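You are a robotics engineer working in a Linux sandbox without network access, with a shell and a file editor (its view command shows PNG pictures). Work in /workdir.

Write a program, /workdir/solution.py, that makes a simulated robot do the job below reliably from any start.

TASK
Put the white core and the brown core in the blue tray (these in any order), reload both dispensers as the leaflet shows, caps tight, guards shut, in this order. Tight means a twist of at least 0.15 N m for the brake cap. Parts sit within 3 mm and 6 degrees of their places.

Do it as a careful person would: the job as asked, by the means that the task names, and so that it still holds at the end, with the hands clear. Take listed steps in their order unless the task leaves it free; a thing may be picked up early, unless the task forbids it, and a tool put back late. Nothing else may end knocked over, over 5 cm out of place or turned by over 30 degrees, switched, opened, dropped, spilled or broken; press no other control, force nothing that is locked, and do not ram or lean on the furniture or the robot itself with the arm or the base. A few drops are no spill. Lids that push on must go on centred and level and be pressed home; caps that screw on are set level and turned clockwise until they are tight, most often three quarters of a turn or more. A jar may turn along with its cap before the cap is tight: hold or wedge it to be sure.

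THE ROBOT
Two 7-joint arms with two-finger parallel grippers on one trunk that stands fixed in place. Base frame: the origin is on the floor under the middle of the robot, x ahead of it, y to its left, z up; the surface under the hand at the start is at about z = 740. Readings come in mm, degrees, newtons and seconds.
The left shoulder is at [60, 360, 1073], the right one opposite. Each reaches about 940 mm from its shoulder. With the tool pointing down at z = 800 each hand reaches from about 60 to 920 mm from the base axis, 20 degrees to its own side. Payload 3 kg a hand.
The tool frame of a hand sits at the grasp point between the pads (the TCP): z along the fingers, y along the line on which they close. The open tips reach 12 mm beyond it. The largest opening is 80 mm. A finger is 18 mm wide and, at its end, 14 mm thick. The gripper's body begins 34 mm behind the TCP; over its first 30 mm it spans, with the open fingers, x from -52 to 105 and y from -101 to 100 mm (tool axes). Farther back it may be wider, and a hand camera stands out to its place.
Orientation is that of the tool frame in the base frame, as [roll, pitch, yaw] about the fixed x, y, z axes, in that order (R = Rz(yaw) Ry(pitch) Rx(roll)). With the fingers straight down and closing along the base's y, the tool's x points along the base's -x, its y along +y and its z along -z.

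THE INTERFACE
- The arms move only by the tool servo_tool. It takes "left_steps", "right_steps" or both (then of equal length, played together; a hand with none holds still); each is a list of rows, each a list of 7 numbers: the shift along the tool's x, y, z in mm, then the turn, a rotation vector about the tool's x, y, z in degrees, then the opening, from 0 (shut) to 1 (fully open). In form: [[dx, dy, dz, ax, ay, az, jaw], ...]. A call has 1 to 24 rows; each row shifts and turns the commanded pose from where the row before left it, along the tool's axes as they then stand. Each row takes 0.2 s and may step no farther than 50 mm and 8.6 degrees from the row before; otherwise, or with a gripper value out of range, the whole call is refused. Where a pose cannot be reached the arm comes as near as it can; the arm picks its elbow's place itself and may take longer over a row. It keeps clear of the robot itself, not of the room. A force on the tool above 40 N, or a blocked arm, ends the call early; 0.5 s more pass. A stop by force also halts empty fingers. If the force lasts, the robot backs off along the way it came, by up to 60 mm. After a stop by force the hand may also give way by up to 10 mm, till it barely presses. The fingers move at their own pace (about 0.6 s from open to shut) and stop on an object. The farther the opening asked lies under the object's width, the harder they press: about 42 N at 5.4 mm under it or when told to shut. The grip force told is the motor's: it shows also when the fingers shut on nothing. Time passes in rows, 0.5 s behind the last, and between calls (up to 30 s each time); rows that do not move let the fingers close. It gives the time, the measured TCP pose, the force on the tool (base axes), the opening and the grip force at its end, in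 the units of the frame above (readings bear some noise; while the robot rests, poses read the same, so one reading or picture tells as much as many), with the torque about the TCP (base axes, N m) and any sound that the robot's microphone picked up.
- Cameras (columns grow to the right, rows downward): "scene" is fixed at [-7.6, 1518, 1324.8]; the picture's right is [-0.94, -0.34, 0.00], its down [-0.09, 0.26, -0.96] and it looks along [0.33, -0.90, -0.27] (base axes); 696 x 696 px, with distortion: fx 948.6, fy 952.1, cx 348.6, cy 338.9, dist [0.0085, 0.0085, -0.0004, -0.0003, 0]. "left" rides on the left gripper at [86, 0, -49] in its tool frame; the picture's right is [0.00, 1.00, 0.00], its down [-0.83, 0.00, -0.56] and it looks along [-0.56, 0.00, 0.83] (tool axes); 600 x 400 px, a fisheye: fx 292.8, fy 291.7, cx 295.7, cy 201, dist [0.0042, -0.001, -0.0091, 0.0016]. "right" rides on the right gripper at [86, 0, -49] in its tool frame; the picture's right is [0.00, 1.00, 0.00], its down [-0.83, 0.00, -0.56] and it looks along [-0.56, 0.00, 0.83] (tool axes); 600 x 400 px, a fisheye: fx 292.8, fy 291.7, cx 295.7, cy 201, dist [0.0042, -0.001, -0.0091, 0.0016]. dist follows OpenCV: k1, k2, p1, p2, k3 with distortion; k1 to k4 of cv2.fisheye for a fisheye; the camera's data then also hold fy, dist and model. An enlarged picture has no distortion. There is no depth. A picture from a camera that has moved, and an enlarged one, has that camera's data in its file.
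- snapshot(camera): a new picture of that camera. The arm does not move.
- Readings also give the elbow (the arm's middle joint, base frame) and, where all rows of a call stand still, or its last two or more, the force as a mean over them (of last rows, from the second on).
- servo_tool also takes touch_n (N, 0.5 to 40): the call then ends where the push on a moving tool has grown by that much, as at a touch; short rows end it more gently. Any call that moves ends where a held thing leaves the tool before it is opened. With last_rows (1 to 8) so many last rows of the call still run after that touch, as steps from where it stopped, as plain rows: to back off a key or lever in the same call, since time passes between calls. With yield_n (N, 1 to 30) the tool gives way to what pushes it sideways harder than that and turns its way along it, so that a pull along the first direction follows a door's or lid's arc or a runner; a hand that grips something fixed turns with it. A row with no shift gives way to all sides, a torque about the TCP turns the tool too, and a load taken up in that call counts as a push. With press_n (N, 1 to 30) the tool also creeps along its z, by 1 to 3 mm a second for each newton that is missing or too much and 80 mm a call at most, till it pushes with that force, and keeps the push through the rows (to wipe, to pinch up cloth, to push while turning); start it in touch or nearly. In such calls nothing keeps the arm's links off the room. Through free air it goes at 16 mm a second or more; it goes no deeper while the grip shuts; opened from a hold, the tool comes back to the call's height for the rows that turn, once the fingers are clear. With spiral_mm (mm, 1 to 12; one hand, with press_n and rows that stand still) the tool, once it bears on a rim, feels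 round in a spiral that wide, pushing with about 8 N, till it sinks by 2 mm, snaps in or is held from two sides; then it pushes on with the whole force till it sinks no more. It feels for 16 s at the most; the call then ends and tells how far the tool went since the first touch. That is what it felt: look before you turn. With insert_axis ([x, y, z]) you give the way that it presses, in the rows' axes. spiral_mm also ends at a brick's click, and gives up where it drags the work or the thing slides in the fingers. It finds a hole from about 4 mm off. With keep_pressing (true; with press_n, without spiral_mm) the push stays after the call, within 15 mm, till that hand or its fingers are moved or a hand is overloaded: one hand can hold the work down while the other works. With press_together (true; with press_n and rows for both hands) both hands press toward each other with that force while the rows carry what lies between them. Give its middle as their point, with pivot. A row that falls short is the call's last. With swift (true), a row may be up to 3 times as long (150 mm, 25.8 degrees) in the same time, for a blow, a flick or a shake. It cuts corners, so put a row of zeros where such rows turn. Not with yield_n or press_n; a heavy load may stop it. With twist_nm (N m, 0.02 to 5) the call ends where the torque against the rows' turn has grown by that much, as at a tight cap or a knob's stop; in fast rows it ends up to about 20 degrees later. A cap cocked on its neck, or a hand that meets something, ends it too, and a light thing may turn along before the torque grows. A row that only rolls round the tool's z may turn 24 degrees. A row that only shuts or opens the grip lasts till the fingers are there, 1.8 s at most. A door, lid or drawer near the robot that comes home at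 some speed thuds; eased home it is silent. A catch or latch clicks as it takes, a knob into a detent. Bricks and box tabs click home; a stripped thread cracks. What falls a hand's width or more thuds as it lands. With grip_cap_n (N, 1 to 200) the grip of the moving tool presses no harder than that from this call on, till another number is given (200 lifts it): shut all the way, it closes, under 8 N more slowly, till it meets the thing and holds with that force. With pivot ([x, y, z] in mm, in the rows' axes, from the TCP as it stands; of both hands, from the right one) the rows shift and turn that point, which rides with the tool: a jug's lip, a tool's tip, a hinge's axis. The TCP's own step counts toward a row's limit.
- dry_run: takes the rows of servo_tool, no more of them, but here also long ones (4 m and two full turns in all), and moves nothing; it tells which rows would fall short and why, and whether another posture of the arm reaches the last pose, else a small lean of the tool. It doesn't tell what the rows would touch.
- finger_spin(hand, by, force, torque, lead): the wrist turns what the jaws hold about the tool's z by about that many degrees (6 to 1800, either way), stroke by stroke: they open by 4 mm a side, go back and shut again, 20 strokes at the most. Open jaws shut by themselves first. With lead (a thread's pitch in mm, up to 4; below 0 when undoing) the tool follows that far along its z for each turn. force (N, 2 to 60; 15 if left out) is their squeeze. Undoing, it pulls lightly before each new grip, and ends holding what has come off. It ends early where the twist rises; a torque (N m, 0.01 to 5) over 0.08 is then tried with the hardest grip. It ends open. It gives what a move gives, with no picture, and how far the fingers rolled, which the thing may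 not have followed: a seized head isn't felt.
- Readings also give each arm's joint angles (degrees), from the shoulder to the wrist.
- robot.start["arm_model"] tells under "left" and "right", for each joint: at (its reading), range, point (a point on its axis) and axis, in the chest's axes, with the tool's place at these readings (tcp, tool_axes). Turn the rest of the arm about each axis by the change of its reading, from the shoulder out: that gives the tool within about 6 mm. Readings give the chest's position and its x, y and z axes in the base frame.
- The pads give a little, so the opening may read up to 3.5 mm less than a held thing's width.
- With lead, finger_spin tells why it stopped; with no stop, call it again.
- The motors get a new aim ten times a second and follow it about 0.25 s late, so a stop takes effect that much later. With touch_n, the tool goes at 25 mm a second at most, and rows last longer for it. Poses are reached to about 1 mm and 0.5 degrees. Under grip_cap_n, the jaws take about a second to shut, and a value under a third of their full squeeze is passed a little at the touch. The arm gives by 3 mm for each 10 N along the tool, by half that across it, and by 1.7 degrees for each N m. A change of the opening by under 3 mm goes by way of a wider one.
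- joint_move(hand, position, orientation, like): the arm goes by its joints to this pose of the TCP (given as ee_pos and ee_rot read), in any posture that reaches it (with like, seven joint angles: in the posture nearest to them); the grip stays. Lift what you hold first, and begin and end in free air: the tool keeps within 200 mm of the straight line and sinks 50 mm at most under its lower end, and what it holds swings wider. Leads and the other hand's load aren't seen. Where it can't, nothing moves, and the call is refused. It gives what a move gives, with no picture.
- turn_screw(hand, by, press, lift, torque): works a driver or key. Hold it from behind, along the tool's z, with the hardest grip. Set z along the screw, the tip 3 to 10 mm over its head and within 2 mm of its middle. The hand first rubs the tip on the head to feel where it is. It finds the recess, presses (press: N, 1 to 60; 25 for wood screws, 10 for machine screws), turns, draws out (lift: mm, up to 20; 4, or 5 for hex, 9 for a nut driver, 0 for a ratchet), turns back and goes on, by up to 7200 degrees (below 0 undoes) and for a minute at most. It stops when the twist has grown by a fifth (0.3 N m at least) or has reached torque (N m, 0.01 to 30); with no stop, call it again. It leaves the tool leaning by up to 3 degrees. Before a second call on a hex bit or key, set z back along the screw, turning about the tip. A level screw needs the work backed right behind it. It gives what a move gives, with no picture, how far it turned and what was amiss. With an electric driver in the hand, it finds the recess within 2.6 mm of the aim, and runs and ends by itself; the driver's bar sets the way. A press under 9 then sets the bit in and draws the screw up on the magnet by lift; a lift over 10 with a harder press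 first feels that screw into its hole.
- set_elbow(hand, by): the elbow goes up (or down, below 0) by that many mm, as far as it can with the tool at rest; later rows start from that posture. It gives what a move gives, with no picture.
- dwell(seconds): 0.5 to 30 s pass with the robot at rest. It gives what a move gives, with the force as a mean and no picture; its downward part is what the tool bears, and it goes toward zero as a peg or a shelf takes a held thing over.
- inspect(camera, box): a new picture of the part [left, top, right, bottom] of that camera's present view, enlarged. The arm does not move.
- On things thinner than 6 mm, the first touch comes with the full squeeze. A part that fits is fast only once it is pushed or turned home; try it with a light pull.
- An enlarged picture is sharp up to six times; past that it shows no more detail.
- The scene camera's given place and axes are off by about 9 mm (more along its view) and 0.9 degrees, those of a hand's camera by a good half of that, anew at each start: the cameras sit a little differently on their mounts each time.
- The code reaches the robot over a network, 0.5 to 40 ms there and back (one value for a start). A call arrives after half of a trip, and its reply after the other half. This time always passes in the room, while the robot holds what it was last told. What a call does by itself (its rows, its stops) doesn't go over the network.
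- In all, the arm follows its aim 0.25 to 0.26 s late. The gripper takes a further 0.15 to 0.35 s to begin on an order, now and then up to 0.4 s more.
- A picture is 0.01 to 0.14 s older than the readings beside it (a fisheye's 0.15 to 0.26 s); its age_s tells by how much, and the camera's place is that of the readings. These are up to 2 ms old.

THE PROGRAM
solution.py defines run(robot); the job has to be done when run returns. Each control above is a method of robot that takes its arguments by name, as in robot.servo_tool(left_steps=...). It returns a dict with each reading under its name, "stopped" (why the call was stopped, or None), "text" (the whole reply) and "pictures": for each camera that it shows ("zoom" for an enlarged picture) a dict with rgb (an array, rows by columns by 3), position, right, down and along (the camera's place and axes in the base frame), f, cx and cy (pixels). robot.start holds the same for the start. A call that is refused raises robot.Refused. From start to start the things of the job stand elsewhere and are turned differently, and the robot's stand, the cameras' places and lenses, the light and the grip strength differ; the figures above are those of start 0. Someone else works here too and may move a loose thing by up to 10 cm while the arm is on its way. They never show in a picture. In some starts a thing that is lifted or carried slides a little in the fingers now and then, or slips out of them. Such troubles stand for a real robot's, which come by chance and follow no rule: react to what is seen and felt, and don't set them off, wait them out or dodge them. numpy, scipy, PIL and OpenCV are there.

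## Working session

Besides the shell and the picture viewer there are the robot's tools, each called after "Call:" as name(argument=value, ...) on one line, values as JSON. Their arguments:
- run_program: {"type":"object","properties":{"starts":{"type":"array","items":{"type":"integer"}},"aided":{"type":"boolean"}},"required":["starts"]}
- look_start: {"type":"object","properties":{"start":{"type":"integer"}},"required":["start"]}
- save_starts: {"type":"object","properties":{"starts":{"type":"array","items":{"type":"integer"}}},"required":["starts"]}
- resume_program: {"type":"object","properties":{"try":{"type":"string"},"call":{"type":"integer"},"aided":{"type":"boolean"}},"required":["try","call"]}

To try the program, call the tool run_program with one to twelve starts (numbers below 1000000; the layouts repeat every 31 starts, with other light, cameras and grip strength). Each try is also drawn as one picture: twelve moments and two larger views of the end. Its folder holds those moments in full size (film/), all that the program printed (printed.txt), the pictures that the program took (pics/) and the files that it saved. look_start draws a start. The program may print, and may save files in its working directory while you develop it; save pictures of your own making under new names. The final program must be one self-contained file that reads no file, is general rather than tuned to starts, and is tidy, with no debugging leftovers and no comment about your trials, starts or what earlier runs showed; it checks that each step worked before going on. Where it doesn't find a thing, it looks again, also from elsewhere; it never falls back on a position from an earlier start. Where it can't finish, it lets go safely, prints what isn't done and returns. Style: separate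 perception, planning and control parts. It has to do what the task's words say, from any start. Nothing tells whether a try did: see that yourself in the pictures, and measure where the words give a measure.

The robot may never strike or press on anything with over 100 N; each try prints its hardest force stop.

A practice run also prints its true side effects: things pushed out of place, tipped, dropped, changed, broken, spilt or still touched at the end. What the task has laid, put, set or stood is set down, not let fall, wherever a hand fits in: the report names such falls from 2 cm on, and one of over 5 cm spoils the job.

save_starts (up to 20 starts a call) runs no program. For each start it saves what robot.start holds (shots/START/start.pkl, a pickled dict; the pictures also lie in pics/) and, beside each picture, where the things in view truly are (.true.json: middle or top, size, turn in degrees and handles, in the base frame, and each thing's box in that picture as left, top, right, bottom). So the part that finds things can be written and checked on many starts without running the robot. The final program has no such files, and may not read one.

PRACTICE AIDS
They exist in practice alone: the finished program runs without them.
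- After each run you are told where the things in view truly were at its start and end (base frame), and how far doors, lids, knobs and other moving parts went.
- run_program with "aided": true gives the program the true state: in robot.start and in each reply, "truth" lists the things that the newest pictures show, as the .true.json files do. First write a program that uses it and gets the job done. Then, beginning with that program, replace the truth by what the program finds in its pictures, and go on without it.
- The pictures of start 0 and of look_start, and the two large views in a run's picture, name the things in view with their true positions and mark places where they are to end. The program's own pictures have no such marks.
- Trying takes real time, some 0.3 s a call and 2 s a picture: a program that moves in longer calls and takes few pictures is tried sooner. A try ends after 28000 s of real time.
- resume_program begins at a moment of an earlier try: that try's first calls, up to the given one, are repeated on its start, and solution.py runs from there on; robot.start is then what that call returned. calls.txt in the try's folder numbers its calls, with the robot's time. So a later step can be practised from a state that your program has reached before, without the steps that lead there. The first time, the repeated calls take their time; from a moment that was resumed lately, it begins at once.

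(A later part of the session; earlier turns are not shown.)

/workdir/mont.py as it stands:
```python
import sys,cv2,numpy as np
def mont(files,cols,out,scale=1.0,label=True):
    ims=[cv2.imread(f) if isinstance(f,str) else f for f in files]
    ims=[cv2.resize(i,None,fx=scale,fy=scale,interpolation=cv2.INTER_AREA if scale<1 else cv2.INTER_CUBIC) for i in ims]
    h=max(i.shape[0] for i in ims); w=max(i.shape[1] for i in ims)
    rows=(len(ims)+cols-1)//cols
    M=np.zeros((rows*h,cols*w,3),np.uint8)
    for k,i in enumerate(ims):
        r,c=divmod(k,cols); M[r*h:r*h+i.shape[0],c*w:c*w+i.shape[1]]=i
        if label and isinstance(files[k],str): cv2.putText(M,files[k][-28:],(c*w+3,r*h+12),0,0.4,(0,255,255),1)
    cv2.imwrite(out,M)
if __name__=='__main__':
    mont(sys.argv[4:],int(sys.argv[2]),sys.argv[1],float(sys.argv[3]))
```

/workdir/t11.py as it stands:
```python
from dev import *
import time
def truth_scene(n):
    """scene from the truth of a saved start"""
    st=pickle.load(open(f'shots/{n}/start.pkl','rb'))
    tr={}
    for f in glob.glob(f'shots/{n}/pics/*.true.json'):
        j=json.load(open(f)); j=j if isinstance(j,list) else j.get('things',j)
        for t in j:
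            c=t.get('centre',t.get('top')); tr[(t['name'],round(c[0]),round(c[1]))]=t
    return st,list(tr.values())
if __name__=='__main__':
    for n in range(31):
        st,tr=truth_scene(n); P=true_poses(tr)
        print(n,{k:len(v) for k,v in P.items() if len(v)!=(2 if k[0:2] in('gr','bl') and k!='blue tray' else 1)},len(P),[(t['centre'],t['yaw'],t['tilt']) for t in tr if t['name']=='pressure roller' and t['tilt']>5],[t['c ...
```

```bash
cd /workdir && cat src/c_view.py src/d_edges.py src/e_looks.py
```

```text
# ======================================================================== perception: pictures


class View:
    """A hand camera's picture, with the tool's pose, the camera's pose on the tool and the fingers' opening."""

    def __init__(self, picture, tool, mount, opening):
        self.rgb = np.asarray(picture["rgb"])
        self.f, self.cx, self.cy = picture["f"], picture["cx"], picture["cy"]
        self.fy = picture.get("fy", self.f)
        self.fisheye = np.asarray(picture["dist"], float) if picture.get("model") == "fisheye" else None
        self.tool, self.pose = tool, tool @ mount
        self.smooth = cv2.GaussianBlur(self.rgb.astype(np.float32), (0, 0), 0.7)
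        self.free_range = self.range_to_hand(opening)

    @property
    def eye(self):
        return self.pose[:3, 3]

    def project(self, points, camera=None):
        """Pixel places of base-frame points."""
        q = apply(inv(self.pose if camera is None else camera), points)
        if self.fisheye is None:
            scale = 1.0 / np.maximum(q[..., 2], 1.0)
        else:
            r = np.maximum(np.hypot(q[..., 0], q[..., 1]), 1e-9)
            t = np.arctan2(r, q[..., 2])
            scale = t * (1 + sum(k * t ** (2 * i + 2) for i, k in enumerate(self.fisheye))) / r
        return np.stack([self.cx + self.f * q[..., 0] * scale, self.cy + self.fy * q[..., 1] * scale], -1)

    def rays(self, pixels):
        xy = (np.asarray(pixels, float) - [self.cx, self.cy]) / [self.f, self.fy]
        if self.fisheye is None:
            d = np.concatenate([xy, np.ones_like(xy[..., :1])], -1)
        else:
            r = np.maximum(np.linalg.norm(xy, axis=-1, keepdims=True), 1e-9)
            t = r
            for _ in range(5):
                t = r / (1 + sum(k * t ** (2 * i + 2) for i, k in enumerate(self.fisheye)))
            d = np.concatenate([xy / r * np.sin(t), np.cos(t)], -1)
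        return unit(d) @ self.pose[:3, :3].T

    def range_to_hand(self, opening):
        """For every fourth pixel, how far the camera sees before it meets its own hand."""
        h, w = self.rgb.shape[:2]
        pixels = np.dstack(np.meshgrid(np.arange(1.5, w + 2, 4), np.arange(1.5, h + 2, 4)))
        rays = self.rays(pixels)
        direction, origin = rays @ self.tool[:3, :3] + 1e-9, apply(inv(self.tool), self.eye)
        free = np.full(pixels.shape[:2], np.inf)
        for block in hand_boxes(opening)[:7]:
            meets = (np.array(block) + [-2.0, 2.0] - origin[:, None]) / direction[..., None]
            enters, leaves = meets.min(-1).max(-1), meets.max(-1).min(-1)
            free = np.where((enters < leaves) & (enters > 0), np.minimum(free, enters), free)
        if self.fisheye is not None:
            free[np.hypot(pixels[..., 0] - self.cx, pixels[..., 1] - self.cy) > 1.03 * w / 2] = 0
        return free

    def shows(self, points, margin=2):
        """Which points lie in the picture and are not behind the hand."""
        h, w = self.rgb.shape[:2]
        offset = np.asarray(points, float) - self.eye
        u, v = np.moveaxis(self.project(points), -1, 0)
        inside = (u >= margin) & (u < w - 1 - margin) & (v >= margin) & (v < h - 1 - margin)
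        free = self.free_range[np.clip(v, 0, h - 1).astype(int) // 4, np.clip(u, 0, w - 1).astype(int) // 4]
        return inside & (offset @ self.pose[:3, 2] > 1) & (np.linalg.norm(offset, axis=-1) < free)

    def overlooks(self, points):
        """Which points the picture shows from near enough and steeply enough to tell what stands there."""
        sight = self.eye - points
        return self.shows(points) & (unit(sight)[..., 2] > 0.55) & (np.linalg.norm(sight, axis=-1) < 560)

    def pixel_size(self, point):
        """How many mm a pixel spans there."""
        return float(np.linalg.norm(point - self.eye) / self.f)

    def mask(self, solids):
        """For each pixel, the top height of the highest of these base-frame solids that covers it, or 0."""
        covered = np.zeros(self.rgb.shape[:2], np.float32)
        for solid in sorted(solids, key=top_of):
            if ((solid - self.eye) @ self.pose[:3, 2]).min() > 5:
                corners = np.clip(self.project(solid), -4000, 4000) * 8
                cv2.fillConvexPoly(covered, cv2.convexHull(corners.astype(np.int32)), top_of(solid), shift=3)
        return covered

    def sample(self, pixels, image=None):
        grid = np.asarray(pixels, np.float32)
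        return cv2.remap(self.smooth if image is None else image, grid[..., 0], grid[..., 1],
                         cv2.INTER_LINEAR, borderMode=cv2.BORDER_REPLICATE)


class Grid:
    """Square cells over a part of the table: rows run along x, columns along y."""

    def __init__(self, low, high, step):
        self.low, self.step = np.asarray(low, float)[:2], step
        self.shape = tuple(np.ceil((np.asarray(high)[:2] - self.low) / step).astype(int) + 1)

    def points(self, z):
        rows, columns = np.indices(self.shape)
        return self.place(rows, columns, np.full(self.shape, float(z)))

    def place(self, row, column, z):
        return np.stack([self.low[0] + row * self.step, self.low[1] + column * self.step, z], -1)

    def cells(self, points):
        """Row and column indices of base-frame points."""
        index = np.rint((np.asarray(points)[..., :2] - self.low) / self.step).astype(int)
        return tuple(np.moveaxis(np.clip(index, 0, np.array(self.shape) - 1), -1, 0))

    def fill(self, image, solid, value):
        """Paint the cells under a convex solid."""
        corners = (solid[:, :2] - self.low)[:, ::-1] / self.step * 8
        cv2.fillConvexPoly(image, cv2.convexHull(np.rint(corners).astype(np.int32)), value, shift=3)

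# ======================================================================== perception: fitting edges
# A model is a function (pose, view) -> list of Edges. Edge points are in the thing's own frame and
# run counterclockwise round the side that `cue` rates higher; with no cue any change of colour counts.
# Where `inside` is given, it has to accept the colour on that side.


class Edges:
    def __init__(self, points, ahead, cue=None, inside=None):
        self.points, self.ahead, self.cue, self.inside = points, ahead, cue, inside

    def only(self, keep):
        return Edges(self.points[keep], self.ahead[keep], self.cue, self.inside)


def arc(radius, z, cue=None, start=0.0, end=360.0, centre=(0, 0), hole=False):
    count = int(max(16, radius * 2.5) * (end - start) / 360) + 2
    turn = -0.5 if hole else 0.5
    return Edges(ring(radius, z, count, start, end, centre),
                 ring(radius, z, count, start + turn, end + turn, centre), cue)


def loop(corners, cue=None, spacing=2.0):
    """Points at even steps along a closed line."""
    corners = np.vstack([corners, corners[:1]])
    travelled = np.r_[0, np.cumsum(np.linalg.norm(np.diff(corners, axis=0), axis=1))]
    stations = np.arange(spacing / 2, travelled[-1], spacing)
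    side = np.searchsorted(travelled, stations) - 1
    along = unit(corners[side + 1] - corners[side])
    points = corners[side] + along * (stations - travelled[side])[:, None]
    return Edges(points, points + 0.2 * along, cue)


def across(view, T, edges):
    """Pixel places of edge points, and the unit steps along the edge and out of it."""
    at = view.project(apply(T, edges.points))
    along = unit(view.project(apply(T, edges.ahead)) - at)
    return at, along, np.stack([-along[:, 1], along[:, 0]], -1)


def silhouette(solids, T, view, cue=None, inside=None, spacing=2.0):
    """The outline of a group of solids."""
    rims = []
    for solid in solids:
        pixels = view.project(apply(T, solid)).astype(np.float32)
        rims.append(loop(solid[cv2.convexHull(pixels, clockwise=True, returnPoints=False)[:, 0]], spacing=spacing))
    edges = Edges(np.vstack([r.points for r in rims]), np.vstack([r.ahead for r in rims]), cue, inside)
    at, _, outward = across(view, T, edges)
    covered = view.mask([apply(T, s) for s in solids])
    return edges.only(view.sample((at + 2.5 * outward)[None], covered)[0] == 0)


def find_edges(view, T, edges, reach, least=6.0):
    """Search across the drawn edges, `reach` pixels each way: (points, pixels, normals, number tried)."""
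    edges = edges.only(view.shows(apply(T, edges.points), 4))
    points = edges.points
    a, along, normal = across(view, T, edges)
    if not len(a):
        return points, a, a, 0
    s = np.arange(-reach - 2, reach + 2.01, 0.5)
    line = a[:, None] + s[None, :, None] * normal[:, None]
    profile = sum(view.sample(line + k * along[:, None]) for k in (-1.5, 0, 1.5)) / 3
    if edges.cue is None:
        step = np.linalg.norm(profile[:, :-4] - profile[:, 4:], axis=-1) / np.sqrt(3)
    else:
        value = edges.cue(profile)
        step = value[:, :-4] - value[:, 4:]
    if edges.inside is not None:
        step = step * edges.inside(view.sample(line - 2.5 * normal[:, None]))[:, 2:-2]
    s = s[2:-2]
    left, mid, right = step[:, :-2], step[:, 1:-1], step[:, 2:]
    peaks = np.where((mid >= left) & (mid > right) & (mid > least), np.sqrt(np.maximum(mid, 0)), 0)
    best = np.argmax(peaks * np.exp(-(s[1:-1] / (1.5 * reach)) ** 2), 1)
    i = np.arange(len(a))
    bend = np.minimum(left[i, best] - 2 * mid[i, best] + right[i, best], -1e-6)
    offset = s[1:-1][best] + 0.25 * (left[i, best] - right[i, best]) / bend
    found = peaks[i, best] > 0
    return points[found], (a + offset[:, None] * normal)[found], normal[found], len(a)


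class Fit:
    """Result of a fit: parameters, the share of drawn edge points that met an edge, and how many did."""

    def __init__(self, x, share, count):
        self.x, self.share, self.count, self.pose = x, share, count, None


def tamed(misses, scale):
    """Misses, of which those far beyond `scale` count little in a sum of squares."""
    return np.sign(misses) * scale * np.sqrt(np.log1p((misses / scale) ** 2))


def fit_edges(views, model, place, slack, reaches, camera=None):
    """Fit parameters x, which start at zero and are held loosely to it within `slack`.

    place(x) is the thing's pose; camera(x, view), if given, is the pose of a view's camera.
    """
    slack = np.asarray(slack, float)
    x = np.zeros(len(slack))
    for reach in reaches:
        matches, tried = [], 0
        for view in views:
            if camera is not None:
                view.pose = camera(x, view)
            found = [find_edges(view, place(x), edges, reach) for edges in model(place(x), view)]
            tried += sum(f[3] for f in found)
            matches.append([view] + [np.vstack([f[k] for f in found]) for k in range(3)])

        def misses(y):
            T = place(y)
            return np.concatenate([((v.project(apply(T, p), camera and camera(y, v)) - u) * n).sum(1)
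                                   for v, p, u, n in matches])

        if sum(len(m[1]) for m in matches) < 12:
            return Fit(x, 0.0, 0)
        x = least_squares(lambda y: np.r_[tamed(misses(y), max(0.6, reach / 5)), y / slack], x,
                          x_scale=slack, max_nfev=25).x
    count = int((np.abs(misses(x)) < 1.3).sum())
    return Fit(x, count / max(tried, 1), count)


def fit_pose(views, model, guess, slack, reaches=(14, 8, 4, 3), frame=None):
    """Refine a pose. slack: how far it may be off along and about the axes of `frame`; 0 fixes it."""
    slack = np.asarray(slack, float)
    free = slack > 0
    frame = pose(guess[:3, 3]) if frame is None else frame
    local = inv(frame) @ guess

    def place(x):
        full = np.zeros(6)
        full[free] = x
        return frame @ pose(full[:3], from_rotvec(full[3:])) @ local

    fit = fit_edges(views, model, place, slack[free], reaches)
    fit.pose = place(fit.x)
    return fit


# ======================================================================== perception: how the parts look


def darkness(rgb):
    return -rgb.mean(-1)


def paleness(rgb):
    return rgb.min(-1)


def channels(red, green, blue):
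    return lambda rgb: rgb @ np.array([red, green, blue], np.float32)


def blackness(rgb):
    """Rises as the light falls, the more so against green and strong colours; a colour cast does not change it."""
    red, green, blue = np.moveaxis(rgb, -1, 0)
    return 0.42 * (red + blue) - 1.84 * green - 1.5 * np.maximum(np.maximum(red, blue) - 1.3 * green, 0)


# What rises at a part's edge, from whatever may lie behind it to the part.
TINT = {"orange": channels(0.7, -0.7, 0), "teal": channels(-0.7, 0.35, 0.35), "purple": channels(0, -0.7, 0.7),
        "blue": channels(-0.7, 0, 0.7), "red": channels(0.7, -0.7, 0), "yellow": channels(0.35, 0.35, -0.7),
        "grey": paleness, "black": blackness}

# Hue, its spread and the least saturation.
HUES = {"orange": (17, 10, 0.5), "teal": (176, 14, 0.3), "purple": (250, 18, 0.3), "blue": (218, 14, 0.25),
        "red": (5, 9, 0.3), "yellow": (48, 9, 0.45), "brown": (32, 12, 0.25)}


def ramp(value, zero_at, one_at):
    return np.clip((value - zero_at) / (one_at - zero_at), 0, 1)


def likeness(rgb, colour):
    """How well pixels show a colour, from 0 to 1."""
    hue, saturation, value = np.moveaxis(cv2.cvtColor(rgb.astype(np.float32), cv2.COLOR_RGB2HSV), -1, 0)
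    green, warm = (channels(*mix)(rgb) / (rgb.mean(-1) + 20) for mix in ((-0.5, 1, -0.5), (1, 0, -1)))
    if colour == "black":
        return ramp(green, 0.11, 0.03) * ramp(np.abs(warm), 0.6, 0.4) * ramp(value, 125, 45)
    if colour in ("white", "grey"):
        return ramp(green, 0.13, 0.05) * ramp(saturation, 0.3, 0.2) * ramp(np.log(value + 1), np.log(25), np.log(200))
    middle, spread, least = HUES[colour]
    return np.exp(-(wrap(hue - middle) / spread) ** 2) * ramp(saturation, least, least + 0.15)


def board_edges(T, view):
    dots = [arc(NEST_DOT_RADIUS, 0, TINT[colour], centre=np.add(NEST_DOT, (0, y))) for colour, y in NEST_Y.items()]
    return dots + [silhouette(BOARD_STOPS, T, view, darkness)]


def part_edges(thing, T, view):
    cue = TINT.get(thing.colour)
    if thing.kind == "core":
        rims = [arc(CORE_OUTER, CORE_HEIGHT), arc(CORE_INNER, CORE_HEIGHT, hole=True)]
        return rims + [silhouette([disc(CORE_OUTER, 0, CORE_HEIGHT)], T, view)] if thing.held else rims
    if thing.kind == "roll":
        return [silhouette([disc(ROLL_OUTER, 0, ROLL_HEIGHT)], T, view, cue), arc(ROLL_INNER, ROLL_HEIGHT, hole=True)]
    if thing.kind == "cap":
        return [silhouette(SOLIDS["cap"], T, view, cue), arc(KNOB_RADIUS, CAP_HEIGHT)]
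    if thing.kind == "tray":
        return [silhouette([TRAY_OUTSIDE], T, view, cue, spacing=4.0)]
    if thing.kind == "roller":
        return [silhouette(SOLIDS["roller"], T, view, cue, lambda rgb: ramp(likeness(rgb, "black"), 0.1, 0.4), 1.0)]
    rims = [arc(radius, HUB_RIM, cue, a - 48, a + 48, hole=radius == HUB_INNER)
            for radius in (HUB_INNER, HUB_OUTER) for a in (0, 180)]
    return [silhouette(PLATE + HUB + [NOSE], T, view, cue)] + rims


def guard_edges(T, view):
    return [silhouette(GUARD, T, view, TINT["purple"])]


class Covers:
    """Base-frame solids that hide what lies behind and under their tops."""

    def __init__(self, solids):
        self.solids = [solid for solid in solids if np.ptp(solid[:, :2], axis=0).max() > 7]  # pins hide next to nothing
        self.masks = {}

    def leave(self, view, points):
        """Which of these points the view shows."""
        if view not in self.masks:
            self.masks[view] = cv2.dilate(view.mask(self.solids), np.ones((5, 5), np.uint8))
        return view.shows(points) & (view.sample(view.project(points)[None], self.masks[view])[0] < points[:, 2] + 4)

    def trim(self, model, T, view):
        """What is left of an edge model."""
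        return [edges.only(self.leave(view, apply(T, edges.points))) for edges in model(T, view) if len(edges.points)]


def patch(xs, ys, z):
    return np.array([(x, y, z) for x in xs for y in ys], float)


def rings(radii, z, count=24):
    return np.vstack([ring(radius, z, count) for radius in radii])


class Pattern:
    """Points that show a part's colour from above, points beside it that do not, and the turns that differ."""

    def __init__(self, inside, outside, yaws=(0,), resting=np.eye(4)):
        self.inside, self.outside, self.yaws, self.resting = inside, outside, yaws, resting


ON_ITS_SIDE = pose((-ROLLER_HEIGHT / 2, 0, ROLLER_RADIUS), rot("y", 90))
PATTERNS = {
    "dispenser": [Pattern(np.vstack([rings((14, 28), 12, 12), patch(range(52, 81, 7), (-16, -5, 6), 4),
                                     patch((95, 102), (-2, 4), 4), patch((115, 119), (-16, -12), 50)]),
                          np.vstack([ring(58, 0, 16, 50, 310), patch(range(60, 121, 12), (-42, 32), 0)]),
                          range(0, 360, 6))],
    "core": [Pattern(ring(40.2, CORE_HEIGHT), rings((31, 50), CORE_HEIGHT))],
    "roll": [Pattern(rings((50, 56), ROLL_HEIGHT), rings((25, 70), ROLL_HEIGHT))],
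    "cap": [Pattern(rings((24, 37), 3), ring(52, 3))],
    "tray": [Pattern(patch(range(-100, 101, 10), range(-50, 51, 10), 15),
                     loop(prism(rectangle(245, 145), 15, 15)[:4], spacing=8).points, range(0, 180, 5))],
    "roller": [Pattern(np.vstack([ring(4, z, 6) for z in (8, 18, 28)]), ring(20, 18)),
               Pattern(patch(range(-14, 15, 4), (-5, 0, 5), 10),
                       loop(prism(rectangle(50, 30), 10, 10)[:4], spacing=4).points, range(0, 180, 15), ON_ITS_SIDE)],
}
```

```bash
cd /workdir && cat src/f_find.py; cat dbg.py; cat sim.py
```

```text
# ======================================================================== perception: finding things

ENOUGH, SURE, CLEAR = 0.45, 0.55, 0.8  # shares of a thing's edges that are seen where a fit draws them
LYING = 35.0  # a roller tilted more than this lies on its side


class Scene:
    """What is known of the table: the board's pose and the loose things."""

    def __init__(self, board):
        self.board = board
        self.dispensers = [Thing(colour, "dispenser") for colour in NEST_Y]
        self.cores = [Thing(colour, "core") for colour in ("white", "brown")]
        self.rolls = [Thing(colour, "roll") for colour in ("red", "yellow")]
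        self.caps = [Thing("grey", "cap") for _ in NEST_Y]
        self.rollers = [Thing("black", "roller") for _ in NEST_Y]
        self.tray = Thing("blue", "tray")
        self.things = self.dispensers + [self.tray] + self.rolls + self.cores + self.caps + self.rollers

    @property
    def table_z(self):
        return self.board[2, 3] - BOARD_THICKNESS

    def nest(self, colour):
        return self.board @ flat(0, NEST_Y[colour], 0)

    def fixed(self, solids):
        return [apply(self.board, solid) for solid in solids]

    def over(self, block, points, inset=0.0):
        """Which points lie over a block of the bench."""
        local = apply(inv(self.board), points)[..., :2]
        return np.all((local > block.min(0)[:2] + inset) & (local < block.max(0)[:2] - inset), axis=-1)

    def ground(self, points):
        """The height of the table, the board or the rack under these points."""
        rise = np.select([self.over(block, points) for block in (BOARD_SLAB, RACK)],
                         [BOARD_THICKNESS, np.ptp(RACK[:, 2])])
        return self.table_z + rise

    def others(self, thing):
        return [t for t in self.things if t is not thing and t.pose is not None]

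    def riders(self, thing):
        return [t for t in self.others(thing) if t.base is thing]

    def move(self, thing, T):
        """Note a thing's pose; what it carries goes with it."""
        for rider in self.riders(thing):
            self.move(rider, T @ inv(thing.last_pose) @ rider.pose)
        thing.pose = thing.last_pose = T

    def covers(self, thing, T):
        """What may hide a thing at this pose."""
        near = [t for t in self.others(thing) if gap_xy(t.middle(), T[:3, 3]) < t.radius + thing.radius + 80 or t.held]
        return Covers([solid for t in near for solid in t.solids()] + thing.guard_solids(T))


def dark_spots(rgb, size):
    """How much darker than its surroundings each cell is, from 0 to 1."""
    grey = rgb.mean(-1)
    return 1 - grey / (cv2.morphologyEx(grey, cv2.MORPH_CLOSE, np.ones((size, size), np.uint8)) + 5)


def match(evidence, grid, inside, outside, yaws):
    """Slide a pattern of points over a map: per cell the best mean inside less mean outside, and its yaw."""
    half = int(np.linalg.norm(np.vstack([inside, outside])[:, :2], axis=1).max() / grid.step) + 2
    small = Grid((-half * grid.step,) * 2, (half * grid.step,) * 2, grid.step)
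    best, best_yaw = np.full(grid.shape, -np.inf), np.zeros(grid.shape)
    for yaw in yaws:
        kernel = np.zeros((2 * half + 1,) * 2, np.float32)
        for points, weight in ((inside, 1.0), (outside, -1.0)):
            np.add.at(kernel, small.cells(apply(flat(0, 0, 0, yaw), points)), weight / len(points))
        score = cv2.filter2D(evidence.astype(np.float32), -1, kernel, borderType=cv2.BORDER_CONSTANT)
        best_yaw[score > best] = yaw
        best = np.maximum(best, score)
    return best, best_yaw


def peaks(score, yaws, grid, z, count, apart):
    """The best few separate places in a score map, as (score, pose)."""
    score, found = score.astype(np.float32), []
    for _ in range(count):
        row, column = np.unravel_index(np.argmax(score), score.shape)
        found.append((float(score[row, column]), flat(*grid.place(row, column, z), yaws[row, column])))
        cv2.circle(score, (int(column), int(row)), int(apart / grid.step), -1.0, -1)
    return found


def find_board(views):
    """The board's rough pose from the dark stops of its nests, or None."""
    grid, z = Grid((350, -450), (1000, 450), 2.0), TABLE_Z + BOARD_THICKNESS
    stops = np.array([stop.mean(0) for stop in BOARD_STOPS])
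    around = np.vstack([ring(17, 0, 8, centre=stop) for stop in stops])
    plane, fits = grid.points(z + 4), []
    for view in views:
        evidence = cv2.GaussianBlur(dark_spots(view.sample(view.project(plane)), 13) * view.shows(plane), (0, 0), 1.0)
        for _, guess in peaks(*match(evidence, grid, stops, around, np.arange(-30, 30.1, 1.5)), grid, z, 3, 20):
            fits.append(fit_pose([view], board_edges, guess, (8, 8, 4, 0, 0, 3), (5, 3, 3)))
    best = max(fits, key=lambda fit: fit.count)
    return best.pose if best.count > 100 and best.share > 0.4 else None


def calibrate(views_by_hand, board):
    """Fit the board's pose and each camera's place on its hand together: (fit, camera mounts)."""
    slot = {id(view): 4 + 6 * i for i, views in enumerate(views_by_hand) for view in views}

    def mount(x, i):
        return CAMERA_MOUNT @ pose(x[i:i + 3], from_rotvec(x[i + 3:i + 6]))

    def place(x):
        return flat(board[0, 3] + x[0], board[1, 3] + x[1], TABLE_Z + BOARD_THICKNESS + x[2], yaw_of(board) + x[3])

    views = sum(views_by_hand, [])
    fit = fit_edges(views, board_edges, place, [10, 10, 0.3, 3] + [5, 5, 12, 0.7, 0.7, 0.7] * len(views_by_hand),
                    (12, 9, 6, 4, 3, 3), lambda x, view: view.tool @ mount(x, slot[id(view)]))
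    fit.pose = place(fit.x)
    return fit, [mount(fit.x, 4 + 6 * i) for i in range(len(views_by_hand))]


def best_views(views, thing, T, count=3):
    """The views that show a thing at this pose nearest and most fully."""
    middle = thing.middle(T)
    around = ring(0.8 * thing.radius, middle[2], 12, centre=middle)
    worth = [view.shows(around).mean() ** 2 / view.pixel_size(middle) for view in views]
    return [views[i] for i in np.argsort(worth)[::-1][:count] if worth[i] > 0] or views[:1]


def colour_share(views, thing, T, covers):
    points = apply(T, PATTERNS[thing.kind][0].inside)
    shown = np.concatenate([likeness(view.sample(view.project(points)[None]), thing.colour)[0][covers.leave(view, points)]
                            for view in views])
    return float(shown.mean()) if len(shown) else 0.0


def fit_thing(scene, thing, views, guess, slack, reaches, frame=None):
    """Fit a thing's pose; the fit's share is cut where little is seen or the colour is not the thing's."""
    covers = scene.covers(thing, guess)
    model = partial(covers.trim, partial(part_edges, thing))
    fit = fit_pose(views, model, guess, slack, reaches, pose(thing.middle(guess)) if frame is None else frame)
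    fit.share *= ramp(fit.count, 0, 30) * ramp(colour_share(views, thing, fit.pose, covers), 0.15, 0.35)
    if thing.kind == "roller" and tilt_of(fit.pose) > 90:
        fit.pose = fit.pose @ END_OVER_END
    return fit


def best_of(fits):
    """The first clear one of these fits, or else the best."""
    best = Fit(None, -1.0, 0)
    for fit in fits:
        best = max(best, fit, key=lambda f: f.share)
        if best.share > CLEAR:
            break
    return best


def fit_resting(scene, thing, views, guess):
    """Fit a thing that keeps its height and its tilt."""
    lying = tilt_of(guess) > LYING
    slack = (8, 8, 0, 0, 0, 0 if thing.round and not lying else 0.7 if thing.done else 10)
    starts = [(0, (5, 3, 3)), (0, (12, 7, 4, 3))] + lying * [(-5, (5, 3, 3)), (5, (5, 3, 3))]
    return best_of(fit_thing(scene, thing, views, shifted(guess, along * guess[:3, 2] * [1, 1, 0]), slack, reaches)
                   for along, reaches in starts)


def plainer(plain, askew):
    """Of two fits, the one that lets a thing lie askew only if it is clearly better and truly differs."""
    a, b = plain.pose, askew.pose
    differs = angle_between(a[:3, 2], b[:3, 2]) > 3 or abs(a[2, 3] - b[2, 3]) > 3
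    return askew if differs and askew.share > plain.share + 0.12 else plain


def fit_settled(scene, thing, views, guess):
    """Fit a thing that should rest as guessed but may have come to lie askew."""
    resting = fit_resting(scene, thing, views, guess)
    if resting.share > CLEAR or resting.share < 0.1:
        return resting
    return plainer(resting, best_of(fit_thing(scene, thing, views, resting.pose, (8, 8, 5, 6, 6, 6), reaches)
                                    for reaches in ((5, 4, 3), (12, 8, 6, 4, 3))))


def fit_in_hand(scene, thing, view):
    """Fit a thing between the pads, where it can have slid down and, less often, aside or round."""
    reaches = [round(mm / view.pixel_size(view.tool[:3, 3])) + 2 for mm in (4, 2.5, 1.2, 0.6, 0.4)]
    tool, axis = view.tool, thing.pose[:3, 2]
    pads = pose(tool[:3, 3], turn_between(tool[:3, 2], axis * np.sign(axis @ tool[:3, 2])) @ tool[:3, :3])

    def fit(slides, swings, swing_slack):
        slack = (1 + swing_slack / 2, 0.3, 4, 0, swing_slack, 0 if thing.round else 4)
        starts = [pads @ pose(slide, rot("y", swing)) @ inv(pads) for slide in slides for swing in swings]
        return best_of(fit_thing(scene, thing, [view], T @ thing.pose, slack, reaches, pads) for T in starts)

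    best = fit([(0, 0, 0)], (0,), 0)
    if best.share < CLEAR:
        slid = fit(((0, 0, 6), (0, 0, 12), (6, 0, 0), (-6, 0, 0), (0, 0, -6)), (0,), 0)
        best = slid if slid.share > best.share + 0.15 else best
    return best if best.share > CLEAR else plainer(best, fit(((0, 0, 0), (0, 0, 6)), (0, 12, -12), 5))


def guard_angle(dispenser, views):
    """How far a dispenser's guard stands open, or None if the views do not show it."""
    face = np.vstack([np.c_[GUARD_FACE[1:], np.full(len(GUARD_FACE) - 1, z)] for z in (25, 35, 45)])
    maps = [likeness(view.smooth, "purple").astype(np.float32) for view in views]

    def purple(angle):
        points = apply(dispenser.pose @ guard_frame(angle), face)
        return np.mean([view.sample(view.project(points)[None], m)[0] * view.shows(points)
                        for view, m in zip(views, maps)])

    rough = max(np.arange(0.0, 111), key=purple)
    if purple(rough) < 0.08:
        return None
    fit = fit_pose(views, guard_edges, dispenser.pose @ guard_frame(rough), (0, 0, 0, 0, 0, 4), (8, 5, 3))
    return rough + (fit.x[0] if fit.count > 20 else 0.0)


def colour_map(scene, thing, views, grid, height):
    """Where the pictures show a thing's colour at this height over the ground, outside of known things."""
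    points = grid.points(0)
    points[..., 2] = scene.ground(points) + height
    known = [solid for t in scene.others(thing) for solid in t.solids()] + scene.fixed(BOARD_STOPS)
    total, weights = np.zeros(grid.shape), np.zeros(grid.shape)
    for view in views:
        pixels, sight = view.project(points), view.eye - points
        steepness = 2 if thing.kind == "roller" else 8
        weight = unit(sight)[..., 2] ** steepness * (300 / np.linalg.norm(sight, axis=-1)) ** 2
        weight *= view.overlooks(points) & (view.sample(pixels, view.mask(known)) == 0)
        total += weight * view.sample(pixels, likeness(view.smooth, thing.colour).astype(np.float32))
        weights += weight
    return total / (weights + 0.02) * ~scene.over(LEAFLET[0], points)


def guesses(scene, thing, views):
    """Rough poses at which a thing may be."""
    corners = apply(scene.board, TABLE_TOP)
    grid = Grid(corners.min(0) - 60, corners.max(0) + 60, 2.0)
    on_table = scene.over(TABLE_TOP, grid.points(0))
    found = [raised(d.pose, SEAT_Z) for d in scene.dispensers if d.pose is not None and thing.kind == "core"]
    found += thing.goal.places(scene, thing) if thing.goal else []
    for pattern in PATTERNS[thing.kind]:
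        evidence = colour_map(scene, thing, views, grid, np.median(pattern.inside[:, 2]))
        score, yaws = match(evidence, grid, pattern.inside, pattern.outside, pattern.yaws)
        best = peaks(score * on_table, yaws, grid, 0, 5, 0.6 * thing.radius + 10)
        found += [raised(T, scene.ground(T[:3, 3])) @ pattern.resting
                  for value, T in best if value > max(0.06, best[0][0] / 2.5)]
    return found


def find_thing(scene, thing, views):
    """A thing's pose anywhere on the table in these views, or None."""
    def credible(fit):
        middle = thing.middle(fit.pose)
        return scene.over(TABLE_TOP, middle) and any(view.overlooks(middle) for view in views)

    fitter = fit_settled if len(views) > 1 else fit_resting
    best = best_of(filter(credible, (fitter(scene, thing, best_views(views, thing, guess, 4), guess)
                                     for guess in guesses(scene, thing, views))))
    return best.pose if best.share > SURE else None


def in_plain_view(views, thing):
    middle = thing.middle()
    around = ring(thing.radius, middle[2], 12, centre=middle)
    return any(view.shows(around).all() and view.overlooks(middle) for view in views)


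def update_scene(scene, views, wanted=(), settling=()):
    """Check the things that these views show, and follow those that have moved.

    A wanted thing that the views do not bear out loses its pose; any other keeps it.
    """
    strayed = []
    for thing in scene.things:
        if thing.held or thing.pose is None:
            continue
        if thing in wanted or (thing.base is None and in_plain_view(views, thing)):
            fitter = fit_settled if thing in settling else fit_resting
            fit = fitter(scene, thing, best_views(views, thing, thing.pose), thing.pose)
            if fit.share < ENOUGH:
                strayed += [thing] * (thing in wanted or not thing.done)
            elif thing in wanted or (fit.share > CLEAR and gap_xy(thing.middle(fit.pose), thing.middle()) > 3):
                scene.move(thing, fit.pose)
    for thing in strayed:
        thing.pose = None
    for thing in scene.things:
        if thing.pose is None and not thing.held and (thing in strayed or thing in wanted):
            found = find_thing(scene, thing, views)
            if found is not None:
                scene.move(thing, found)
                thing.base = thing.goal.base if thing.done else None
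            elif thing not in wanted:
                thing.pose = thing.last_pose
    for dispenser in scene.dispensers:
        if dispenser.pose is not None and not dispenser.held and in_plain_view(views, dispenser):
            angle = guard_angle(dispenser, best_views(views, dispenser, dispenser.pose))
            dispenser.guard = dispenser.guard if angle is None else angle


# ------------------------------------------------------------------ development log
import pickle as _pk, time as _tm, traceback as _tb, copy as _cp
np.set_printoptions(precision=1, suppress=True, linewidth=250)
class _D: t=0.0; truth=None; n=0; calls=0; worker=None; depth=0
def _log(*a):
    with open('log.txt','a') as f: print(f'{_D.t:6.1f} #{_D.calls:<4}'+' '*_D.depth,*a,file=f)
_NAME={'dispenser':'{} hand dispenser','core':'{} core','roll':'{} refill roll','cap':'brake cap','roller':'pressure roller','tray':'scrap tray'}
def _err(th):
    if th.pose is None: return f'{th}: NONE'
    s=f'{th}: {th.pose[:3,3]} yaw {yaw_of(th.pose):.1f} tilt {tilt_of(th.pose):.1f}'+(f' guard {th.guard:.0f}' if th.guard is not None else '')
    c={'dispenser':(44.2,0,25),'cap':(0,0,11.5),'tray':(0,0,15),'roll':(0,0,17.5)}.get(th.kind,(0,0,18)); p=apply(th.pose,c)
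    L=[t for t in _D.truth or [] if t['name']==_NAME[th.kind].format(th.colour)]
    if L:
        t=min(L,key=lambda t:gap_xy(t.get('centre',t.get('top')),p)); q=np.array(t.get('centre',t.get('top')),float)
        s+=f" | err {p-q} true tilt {t.get('tilt')}"+(f" yaw err {wrap(yaw_of(th.pose)-t['yaw']-90):.1f}" if th.kind=='dispenser' else '')
    return s
_call=Rig.call
def _c(self,control,**a):
    _D.calls+=1
    try: return _call(self,control,**a)
    finally:
        r=self.reading; _D.t=r['time']; _D.truth=r.get('truth',_D.truth)
        side=a.get('hand') or ('left' if 'left_steps' in a else 'right')
        o={k:v for k,v in a.items() if not k.endswith('steps') and k!='hand'}
        if control!='dwell': _log('.',side[0].upper(),control[:5],len(a.get(side+'_steps',[])),o or '',np.array(r[side+'_ee_pos']),np.array(r[side+'_ee_rot']),'F',np.array(r[side+'_contact_force']),'w',r[side+'_width'],'J',np.array(r[side+'_joint angles'])[:3].astype(int),r['stopped'] or '',r['text'].split('time:')[0] if control=='finger_spin' else '',*[l for l in r['text'].split('\n') if 'sound' in l.lower() or 'heard' in l.lower() or 'microphone' in l.lower()])
Rig.call=_c
def _snap(self):
    self.rig.call('dwell',seconds=0.5); _D.calls+=1
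    r=self.rig.robot.snapshot(camera=self.side); picture=r['pictures'][self.side]; _D.truth=r.get('truth',_D.truth)
    v=View(picture,self.pose,self.mount,self.width); v.n=_D.n
    sc=_D.worker.scene
    state=sc and dict(board=sc.board,things=[dict(pose=t.pose,guard=t.guard,held=t.held,done=t.done,last=t.last_pose,base=None if t.base is None else sc.things.index(t.base)) for t in sc.things])
    pic={k:x for k,x in picture.items() if k!='rgb'}; pic['png']=cv2.imencode('.png',np.asarray(picture['rgb']))[1]
    with open('snaps.pkl','ab') as f: _pk.dump(dict(pic=pic,T=self.pose,mount=self.mount,w=self.width,side=self.side,state=state,truth=r.get('truth'),t=_D.t),f)
    _log('snap',_D.n,self.side); _D.n+=1
    return v
Arm.snapshot=_snap
def _wrap(name):
    f=getattr(Worker,name)
    def g(self,*a,**k):
        _D.worker=self
        _log('>',name,*[x.side if isinstance(x,Arm) else x.name if isinstance(x,Goal) else f'[cost {x.cost:.1f} spare {x.reach.spare(x.pose):.0f} aside {x.aside}]' if isinstance(x,Plan) and hasattr(x,'reach') else f'[cost {x.cost:.1f} {x.pose[:3,3]} above {x.above}]' if isinstance(x,Plan) else x[:3,3] if isinstance(x,np.ndarray) and x.shape==(4,4) else x for x in a]); _D.depth+=1
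        try:
            r=f(self,*a,**k)
            if isinstance(r,bool): _log('=',name,r)
            return r
        except (Trouble,Lost) as e: _log('!',name,type(e).__name__,e); raise
        finally: _D.depth-=1
    setattr(Worker,name,g)
for _n in 'get_bearings carry pick pick_lying set_down lower put_aside empty_hands tighten push_guard look_at_guard'.split():
    if hasattr(Worker,_n): _wrap(_n)
_us=update_scene
def update_scene(scene,views,wanted=(),**k):
    t0=_tm.process_time(); was={t:t.pose for t in scene.things}
    r=_us(scene,views,wanted,**k)
    for t in scene.things:
        if t in wanted or (t.pose is not was[t]): _log('see' if t in wanted else 'SEE-OTHER',_err(t),'' if t.pose is None or was[t] is None else f'moved {t.pose[:3,3]-was[t][:3,3]}')
    if _tm.process_time()-t0>3: _log('cpu',round(_tm.process_time()-t0,1))
    return r
_fih=fit_in_hand
def fit_in_hand(scene,thing,*a):
    f=_fih(scene,thing,*a)
    if f.pose is not None:
        th=_cp.copy(thing); th.pose=f.pose
        _log(f'in hand share {f.share:.2f} n {f.count} moved',f.pose[:3,3]-thing.pose[:3,3],_err(th))
    else: _log('in hand: no fit')
    return f
_ga=guard_angle
def guard_angle(d,views):
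    r=_ga(d,views); _log('guard',d,r and round(r,1)); return r
_pr=print
def print(*a,**k):
    if k: return _pr(*a,**k)
    _log('PRINT',*a)
    if not str(a[0]).startswith('Working'): _pr(*a)
_run=run
def run(robot):
    _D.truth=robot.start.get('truth')
    try: _run(robot)
    except Exception: _log(_tb.format_exc()); raise
    finally: _log('end'); print('time',round(_D.t),'calls',_D.calls,'pictures',_D.n)
"""offline planning check on the true layouts: things are teleported"""
from dev import *
from t11 import truth_scene
import time,os
def board_of(n,st):
    f=f'cache/board{n}.npy'
    if not os.path.exists(f):
        vs=[View(st['pictures'][h],pose(st[h+'_ee_pos'],rot('xyz',st[h+'_ee_rot'])),CAMERA_MOUNT,80) for h in('left','right')]
        np.save(f,find_board(vs))
    b=np.load(f); return flat(43+50*round((b[0,3]-43)/50),15+50*round((b[1,3]-15)/50),752.2)
class R:
    class Refused(Exception): pass
class Dry(Worker):
    log=[]
    def say(s,*a): s.log.append(' '.join(str(x) for x in a))
    def chk(s,arm,T,entry=None):
        rel=Relief.around(s.scene); pts=hand_points(25) if arm.load is None else np.vstack([hand_points(25),skin_points(arm.load.solids(arm.in_hand))])
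        if entry is not None:
            L=plan_look(arm.reach,rel,apply(T@arm.in_hand,UP*entry),160,tool_yaw(T),tool_lean(T),pts)
            if L is None: s.say('NOLOOK')
            else:
                if abs(tool_lean(L)-tool_lean(T))>1: s.say(f'tip{tool_lean(L)-tool_lean(T):.0f}')
                try: plan_route(arm.reach,rel,arm.aim,L,pts); arm.aim=L
                except Trouble: s.say('NOROUTE1')
        h=safe_height(rel,T,pts)
        if not np.isfinite(h): s.say('SILL'); return
        H=raised(T,max(h-T[2,3],30))
        if arm.reach.spare(H)<-3: s.say('HOVERSHORT')
        try: plan_route(arm.reach,rel,arm.aim,H,pts)
        except Trouble: s.say('NOROUTE')
        arm.aim=H
    def search(s,t): assert t.pose is not None
    def pick(s,th,plan):
        if plan is None: raise Lost('no pick')
        arm=s.rig.arm_of(plan.reach); T=plan.pose; arm.opening=plan.opening; s.chk(arm,T)
        arm.load=th; arm.in_hand=inv(T)@th.pose; th.held=True
        s.say(f'[{arm.side[0].upper()} {th.colour[0]}{th.kind[:3]} l{tilt_of(T@pose(R=rot("x",180))):.0f}'+(f' as{plan.aside}' if plan.aside else '')+(f' sp{plan.reach.spare(T):.0f}' if plan.reach.spare(T)<10 else '')); return arm
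    def pick_lying(s,th):
        plan=plan_pick_lying(s.reaches,Relief.around(s.scene,th),th); g=s.pick(th,plan); s.say(f'lying {plan.cost:.0f}'); t=s.rig.other(g)
        show,take=plan_handover(s.scene,g.reach,g.in_hand); assert g.reach.spare(show)>0 and t.reach.spare(take)>0
        P=show@g.in_hand
        if P[:3,2]@take[:3,2]>0: P=P@END_OVER_END
        g.load=None; t.load=th; t.in_hand=inv(take)@P; return t
    def set_down(s,arm,goal):
        th=arm.load
        plan=plan_placing(arm.reach,Relief.around(s.scene),th,goal,inv(arm.in_hand))
        if plan is None: return False
        s.chk(arm,plan.pose,goal.entry)
        th.held=False; s.scene.move(th,plan.pose@arm.in_hand); th.guard=th.guard and 72; th.base=goal.base; arm.load=None;
        s.say(f'{"" if goal.name!="a free place" else "via "+str(apply(inv(s.scene.board),th.pose[:3,3]).round()[:2].astype(int))}'+(f' FALL{plan.above}' if plan.above else '')+f' c{plan.cost:.0f}]'); return True
    def empty_hands(s,*a): pass
    def tighten(s,cap):
        p=plan_twist(s.reaches,Relief.around(s.scene,cap),cap); s.say(f'tw{p.reach.side:+.0f} sp{p.reach.spare(p.pose):.0f}'); return True
    def look_at_guard(s,d): return d.guard<=10
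    def push_guard(s,d):
        p=plan_guard_push(s.reaches,s.scene,d,4)
        if p: s.say(f'g{p.reach.side:+.0f} c{p.cost:.0f}'); d.guard=4; return
        p=plan_guard_push(s.reaches,s.scene,d,d.guard-25) or plan_guard_push(s.reaches,s.scene,d,d.guard-10)
        if not p: s.say('NOGUARD',d.guard); d.guard-=6; return
        s.say(f'part{p.reach.side:+.0f} c{p.cost:.0f}'); d.guard-=25
import dev
dev.print=lambda *a,**k: None if str(a[0]).startswith('Working') else __builtins__['print'](*a,**k) if isinstance(__builtins__,dict) else __builtins__.print(*a,**k)
for n in [int(a) for a in sys.argv[1:]]:
    t0=time.time(); st,tr=truth_scene(n); P=true_poses(tr); R.start=st; w=Dry(Rig(R)); w.log=[]; sc=w.scene=Scene(board_of(n,st)); used={}
    for th in sc.things:
        k=f'{th.colour} {th.kind}'; sc.move(th,P[k][used.get(k,0)]); used[k]=used.get(k,0)+1
    for th,t in zip(sc.rollers,[t for t in tr if t['name']=='pressure roller']):
        if t['tilt']>5: sc.move(th,pose(t['centre'],rot('z',t['yaw']+90)@rot('y',t['tilt']))@pose((0,0,-18)))
    try:
        work_through(w,job_steps(sc))
    except (Trouble,Lost) as e: w.say('FAIL',e)
    print(n,sc.board[:2,3],' '.join(w.log).replace('  ',' '),round(time.time()-t0),flush=True)
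```

```bash
cd /workdir && cat dev.py && ls shots/30 shots/30/pics && cat ed.py lg.sh tr.sh
```

```text
import glob,pickle,json,sys
for f in sorted(glob.glob('/workdir/src/*.py')): exec(compile(open(f).read(),f,'exec'))
np.set_printoptions(precision=2,suppress=True,linewidth=200)
from mont import mont
def save(name,rgb): cv2.imwrite('/workdir/v/'+name,np.clip(rgb,0,255).astype(np.uint8)[...,::-1])
def bgr(rgb): return np.ascontiguousarray(np.clip(rgb,0,255).astype(np.uint8)[...,::-1])
def loadpic(path):
    d=json.load(open(path.replace('.png','.json'))); d['rgb']=cv2.imread(path)[...,::-1].copy(); return d
def grid(t,every=10,T=None):
    im=bgr(t.rgb); lo=t.low
    for k in (0,1):
        a=np.ceil(lo[k]/every)*every
        while (a-lo[k])/t.step<im.shape[k]:
            i=int(round((a-lo[k])/t.step))
            if k==0: im[i,::4]=255; cv2.putText(im,str(int(a)),(0,i),0,0.35,(0,255,255),1)
            else: im[::4,i]=255; cv2.putText(im,str(int(a)),(i,10),0,0.35,(0,255,255),1)
            a+=every
    return im
def draw(view,model,T,scale=1,reach=4):
    im=cv2.resize(bgr(view.rgb),None,fx=scale,fy=scale,interpolation=cv2.INTER_CUBIC)
    for e in model(T,view):
        if not len(e.points): continue
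        px=view.project(apply(T,e.points)); ok=view.shows(apply(T,e.points))
        for u in px[ok]: cv2.circle(im,tuple(int(v) for v in np.round(((u+.5)*scale-.5)*8)),5,(255,0,255),-1,cv2.LINE_AA,3)
    return im
def freefit(views,modelf,x0,slack,place,camera=None,reaches=(14,10,6,4,3,3)):
    """fit including shape parameters: modelf(x,T,view,ref) -> edges; re-evaluated with frozen topology by finite differences"""
    x=np.array(x0,float); slack=np.array(slack,float)
    for reach in reaches:
        M=[]
        for v in views:
            if camera: v.pose=camera(x,v)
            T=place(x,v)
            for verts_f,kind,cue in modelf(v):
                V=verts_f(x)
                if kind=='hull':
                    idx=cv2.convexHull(v.project(apply(T,V)).astype(np.float32),clockwise=True,returnPoints=False)[:,0]; closed=True
                else: idx=np.arange(len(V)); closed=kind=='loop'
                I,J,F=[],[],[]
                for a,b in zip(idx if closed else idx[:-1],np.roll(idx,-1)):
                    L=np.linalg.norm(V[b]-V[a]); n=max(1,int(L/2))
                    for f in (np.linspace(.7,L-.7,n)/L if n>1 else [.5]): I.append(a);J.append(b);F.append(f)
                I,J,F=np.array(I),np.array(J),np.array(F)[:,None]
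                P=V[I]*(1-F)+V[J]*F
                p,u,n,_=find_edges(v,T,Edges(P,P+.2*unit(V[J]-V[I]),cue),reach)
                if not len(p): continue
                k=np.argmin(np.linalg.norm(p[:,None]-P[None],axis=-1),1)
                M.append((v,verts_f,I[k],J[k],F[k],u,n))
        def res(y):
            out=[];cache={};cc={}
            for v,vf,I,J,F,u,n in M:
                if vf not in cache: cache[vf]=vf(y)
                if id(v) not in cc: cc[id(v)]=(place(y,v),camera(y,v) if camera else None)
                V=cache[vf]; T,c=cc[id(v)]
                out.append(((v.project(apply(T,V[I]*(1-F)+V[J]*F),c)-u)*n).sum(1))
            return np.concatenate(out)
        x=least_squares(lambda y:np.r_[res(y),(y-x0)/slack],x,loss='cauchy',f_scale=max(.6,reach/5),x_scale=slack,max_nfev=40).x
        r=res(x); print(reach,len(r),np.median(np.abs(r)),(np.abs(r)<1.3).mean())
    if camera:
        for v in views: v.pose=camera(x,v)
    return x

def given(p): return pose(p['position'],np.array([p['right'],p['down'],p['along']]).T)
def load(n):
    d=pickle.load(open(f'/workdir/cache/{n}.pkl','rb'))
    views=[View(x['pic'],x['T'],d['mount'][x['h']],x['w']) for x in d['D']]
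    return Scene(d['board']),views,d['truth']
ALL=sorted(int(f.split('/')[-1][:-4]) for f in glob.glob('/workdir/cache/*.pkl'))
def true_poses(truth,table=740.0):
    """name -> list of poses in my frames"""
    out={}; by={}
    for t in truth: by.setdefault(t['name'],[]).append(t)
    for c,core in (('orange','white'),('teal','brown')):
        if c+' hand dispenser' in by and core+' core' in by:
            d=by[c+' hand dispenser'][0]; k=by[core+' core'][0]
            out[c+' dispenser']=[flat(*k['centre'][:2],d['foot_top_z'][0],d['yaw']+90)]
        if core+' core' in by: k=by[core+' core'][0]; out[core+' core']=[flat(*k['centre'][:2],k['foot_top_z'][0])]
    for c in('red','yellow'): out[c+' roll']=[flat(*k['centre'][:2],k['foot_top_z'][0]) for k in by.get(c+' refill roll',[])]
    out['grey cap']=[flat(*k['centre'][:2],k['foot_top_z'][0]) for k in by.get('brake cap',[])]
    out['blue tray']=[flat(*k['top'][:2],740,k['yaw']) for k in by.get('scrap tray',[])]
    out['black roller']=[pose(np.array(k['centre'])-UP*18) for k in by.get('pressure roller',[])]
    return out
def crop(view,model,T,p,rad,size=400,reach=3):
    u=view.project(p); h=rad/view.pixel_size(p); k=size/(2*h)
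    M=np.array([[k,0,size/2-k*u[0]],[0,k,size/2-k*u[1]]])
    im=cv2.warpAffine(bgr(view.rgb),M,(size,size),flags=cv2.INTER_CUBIC)
    for e in model(T,view):
        if not len(e.points): continue
        P=apply(T,e.points)
        for q in view.project(P)[view.shows(P)]: cv2.circle(im,tuple(int(v) for v in np.round((M@[*q,1])*8)),7,(255,0,255),-1,cv2.LINE_AA,3)
        for q in find_edges(view,T,e,reach)[1]: cv2.circle(im,tuple(int(v) for v in np.round((M@[*q,1])*8)),5,(0,255,255),-1,cv2.LINE_AA,3)
    return im
def model_of(sc,th,T): return partial(sc.covers(th,T).trim,partial(part_edges,th))
def snaps(run):
    out=[]
    with open(f'/workdir/runs/{run}/snaps.pkl','rb') as f:
        while True:
            try: out.append(pickle.load(f))
            except EOFError: return out
def view_of(s,mount=None):
    p=dict(s['pic']); p['rgb']=cv2.imdecode(p['png'],1); return View(p,s['T'],s['mount'] if mount is None else mount,s['w'])
def scene_of(s):
    sc=Scene(s['state']['board'])
    for t,d in zip(sc.things,s['state']['things']):
        t.pose,t.guard,t.held=d['pose'],d['guard'],d['held']; t.last_pose=d.get('last',t.pose); t.base=None if d['base'] is None else sc.things[d['base']]
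    return sc
def first_views(run):
    S=snaps(run); L=open(f'/workdir/runs/{run}/log.txt').read().split('\n')
    n=sum('snap ' in l for l in L[:next(i for i,l in enumerate(L) if ' see ' in l)])
    mount={s['side']:s['mount'] for s in S[n:]}
    return Scene(S[n]['state']['board']),[view_of(s,mount[s['side']]) for s in S[:n]],S
shots/30:
pics
start.pkl

shots/30/pics:
000_left.json
000_left.png
000_left.true.json
000_right.json
000_right.png
000_right.true.json
000_scene.json
000_scene.png
000_scene.true.json
def sub(f,a,b,n=1):
    f='/workdir/'+f; s=open(f).read(); assert s.count(a)>=1,(f,a); open(f,'w').write(s.replace(a,b) if n==0 else s.replace(a,b,n))
def between(f,a,b,new):
    f='/workdir/'+f; s=open(f).read(); i=s.index(a); j=s.index(b,i) if b else len(s); open(f,'w').write(s[:i]+new+s[j:])
A,B,C,D,E,F,G,H,I,J=['src/'+n+'.py' for n in 'a_geometry b_parts c_view d_edges e_looks f_find g_plan h_moves i_control j_work'.split()]
#!/bin/sh
# lg.sh RUN FROM TO : compact log between two call numbers
awk -v a=$2 -v b=$3 '{n=substr($2,2)+0} n>=a && n<=b' /workdir/runs/$1/log.txt | sed "s/the force on the tool changed by as much as was asked/TOUCH/; s/; the commanded pose is now the measured one//; s/stopped in row/row/; s/(right hand)://; s/(left hand)://; s/{'touch_n': \(.*\)\.0}/t\1/; s/, 'insert_axis': [^}]*//; s/servo //; s/  */ /g" | cut -c1-${4:-230}
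#!/bin/sh
# tr.sh RUN PATTERN BEFORE AFTER [k] : log round the k-th match, without plain moves
n=$(grep "$2" /workdir/runs/$1/log.txt | sed -n "${5:-1}p" | sed 's/^[^#]*#\([0-9]*\).*/\1/')
/workdir/lg.sh $1 $((n-$3)) $((n+$4)) 200 | grep -v "^ *[0-9.]* #[0-9]* *\. [LR] [0-9]* \[" | grep -v "guard the\|empty\| ! \|snap \|cpu" | sed 's/ the commanded pose.*//; s/^ *[0-9.]* //; s/true tilt/tt/'
```

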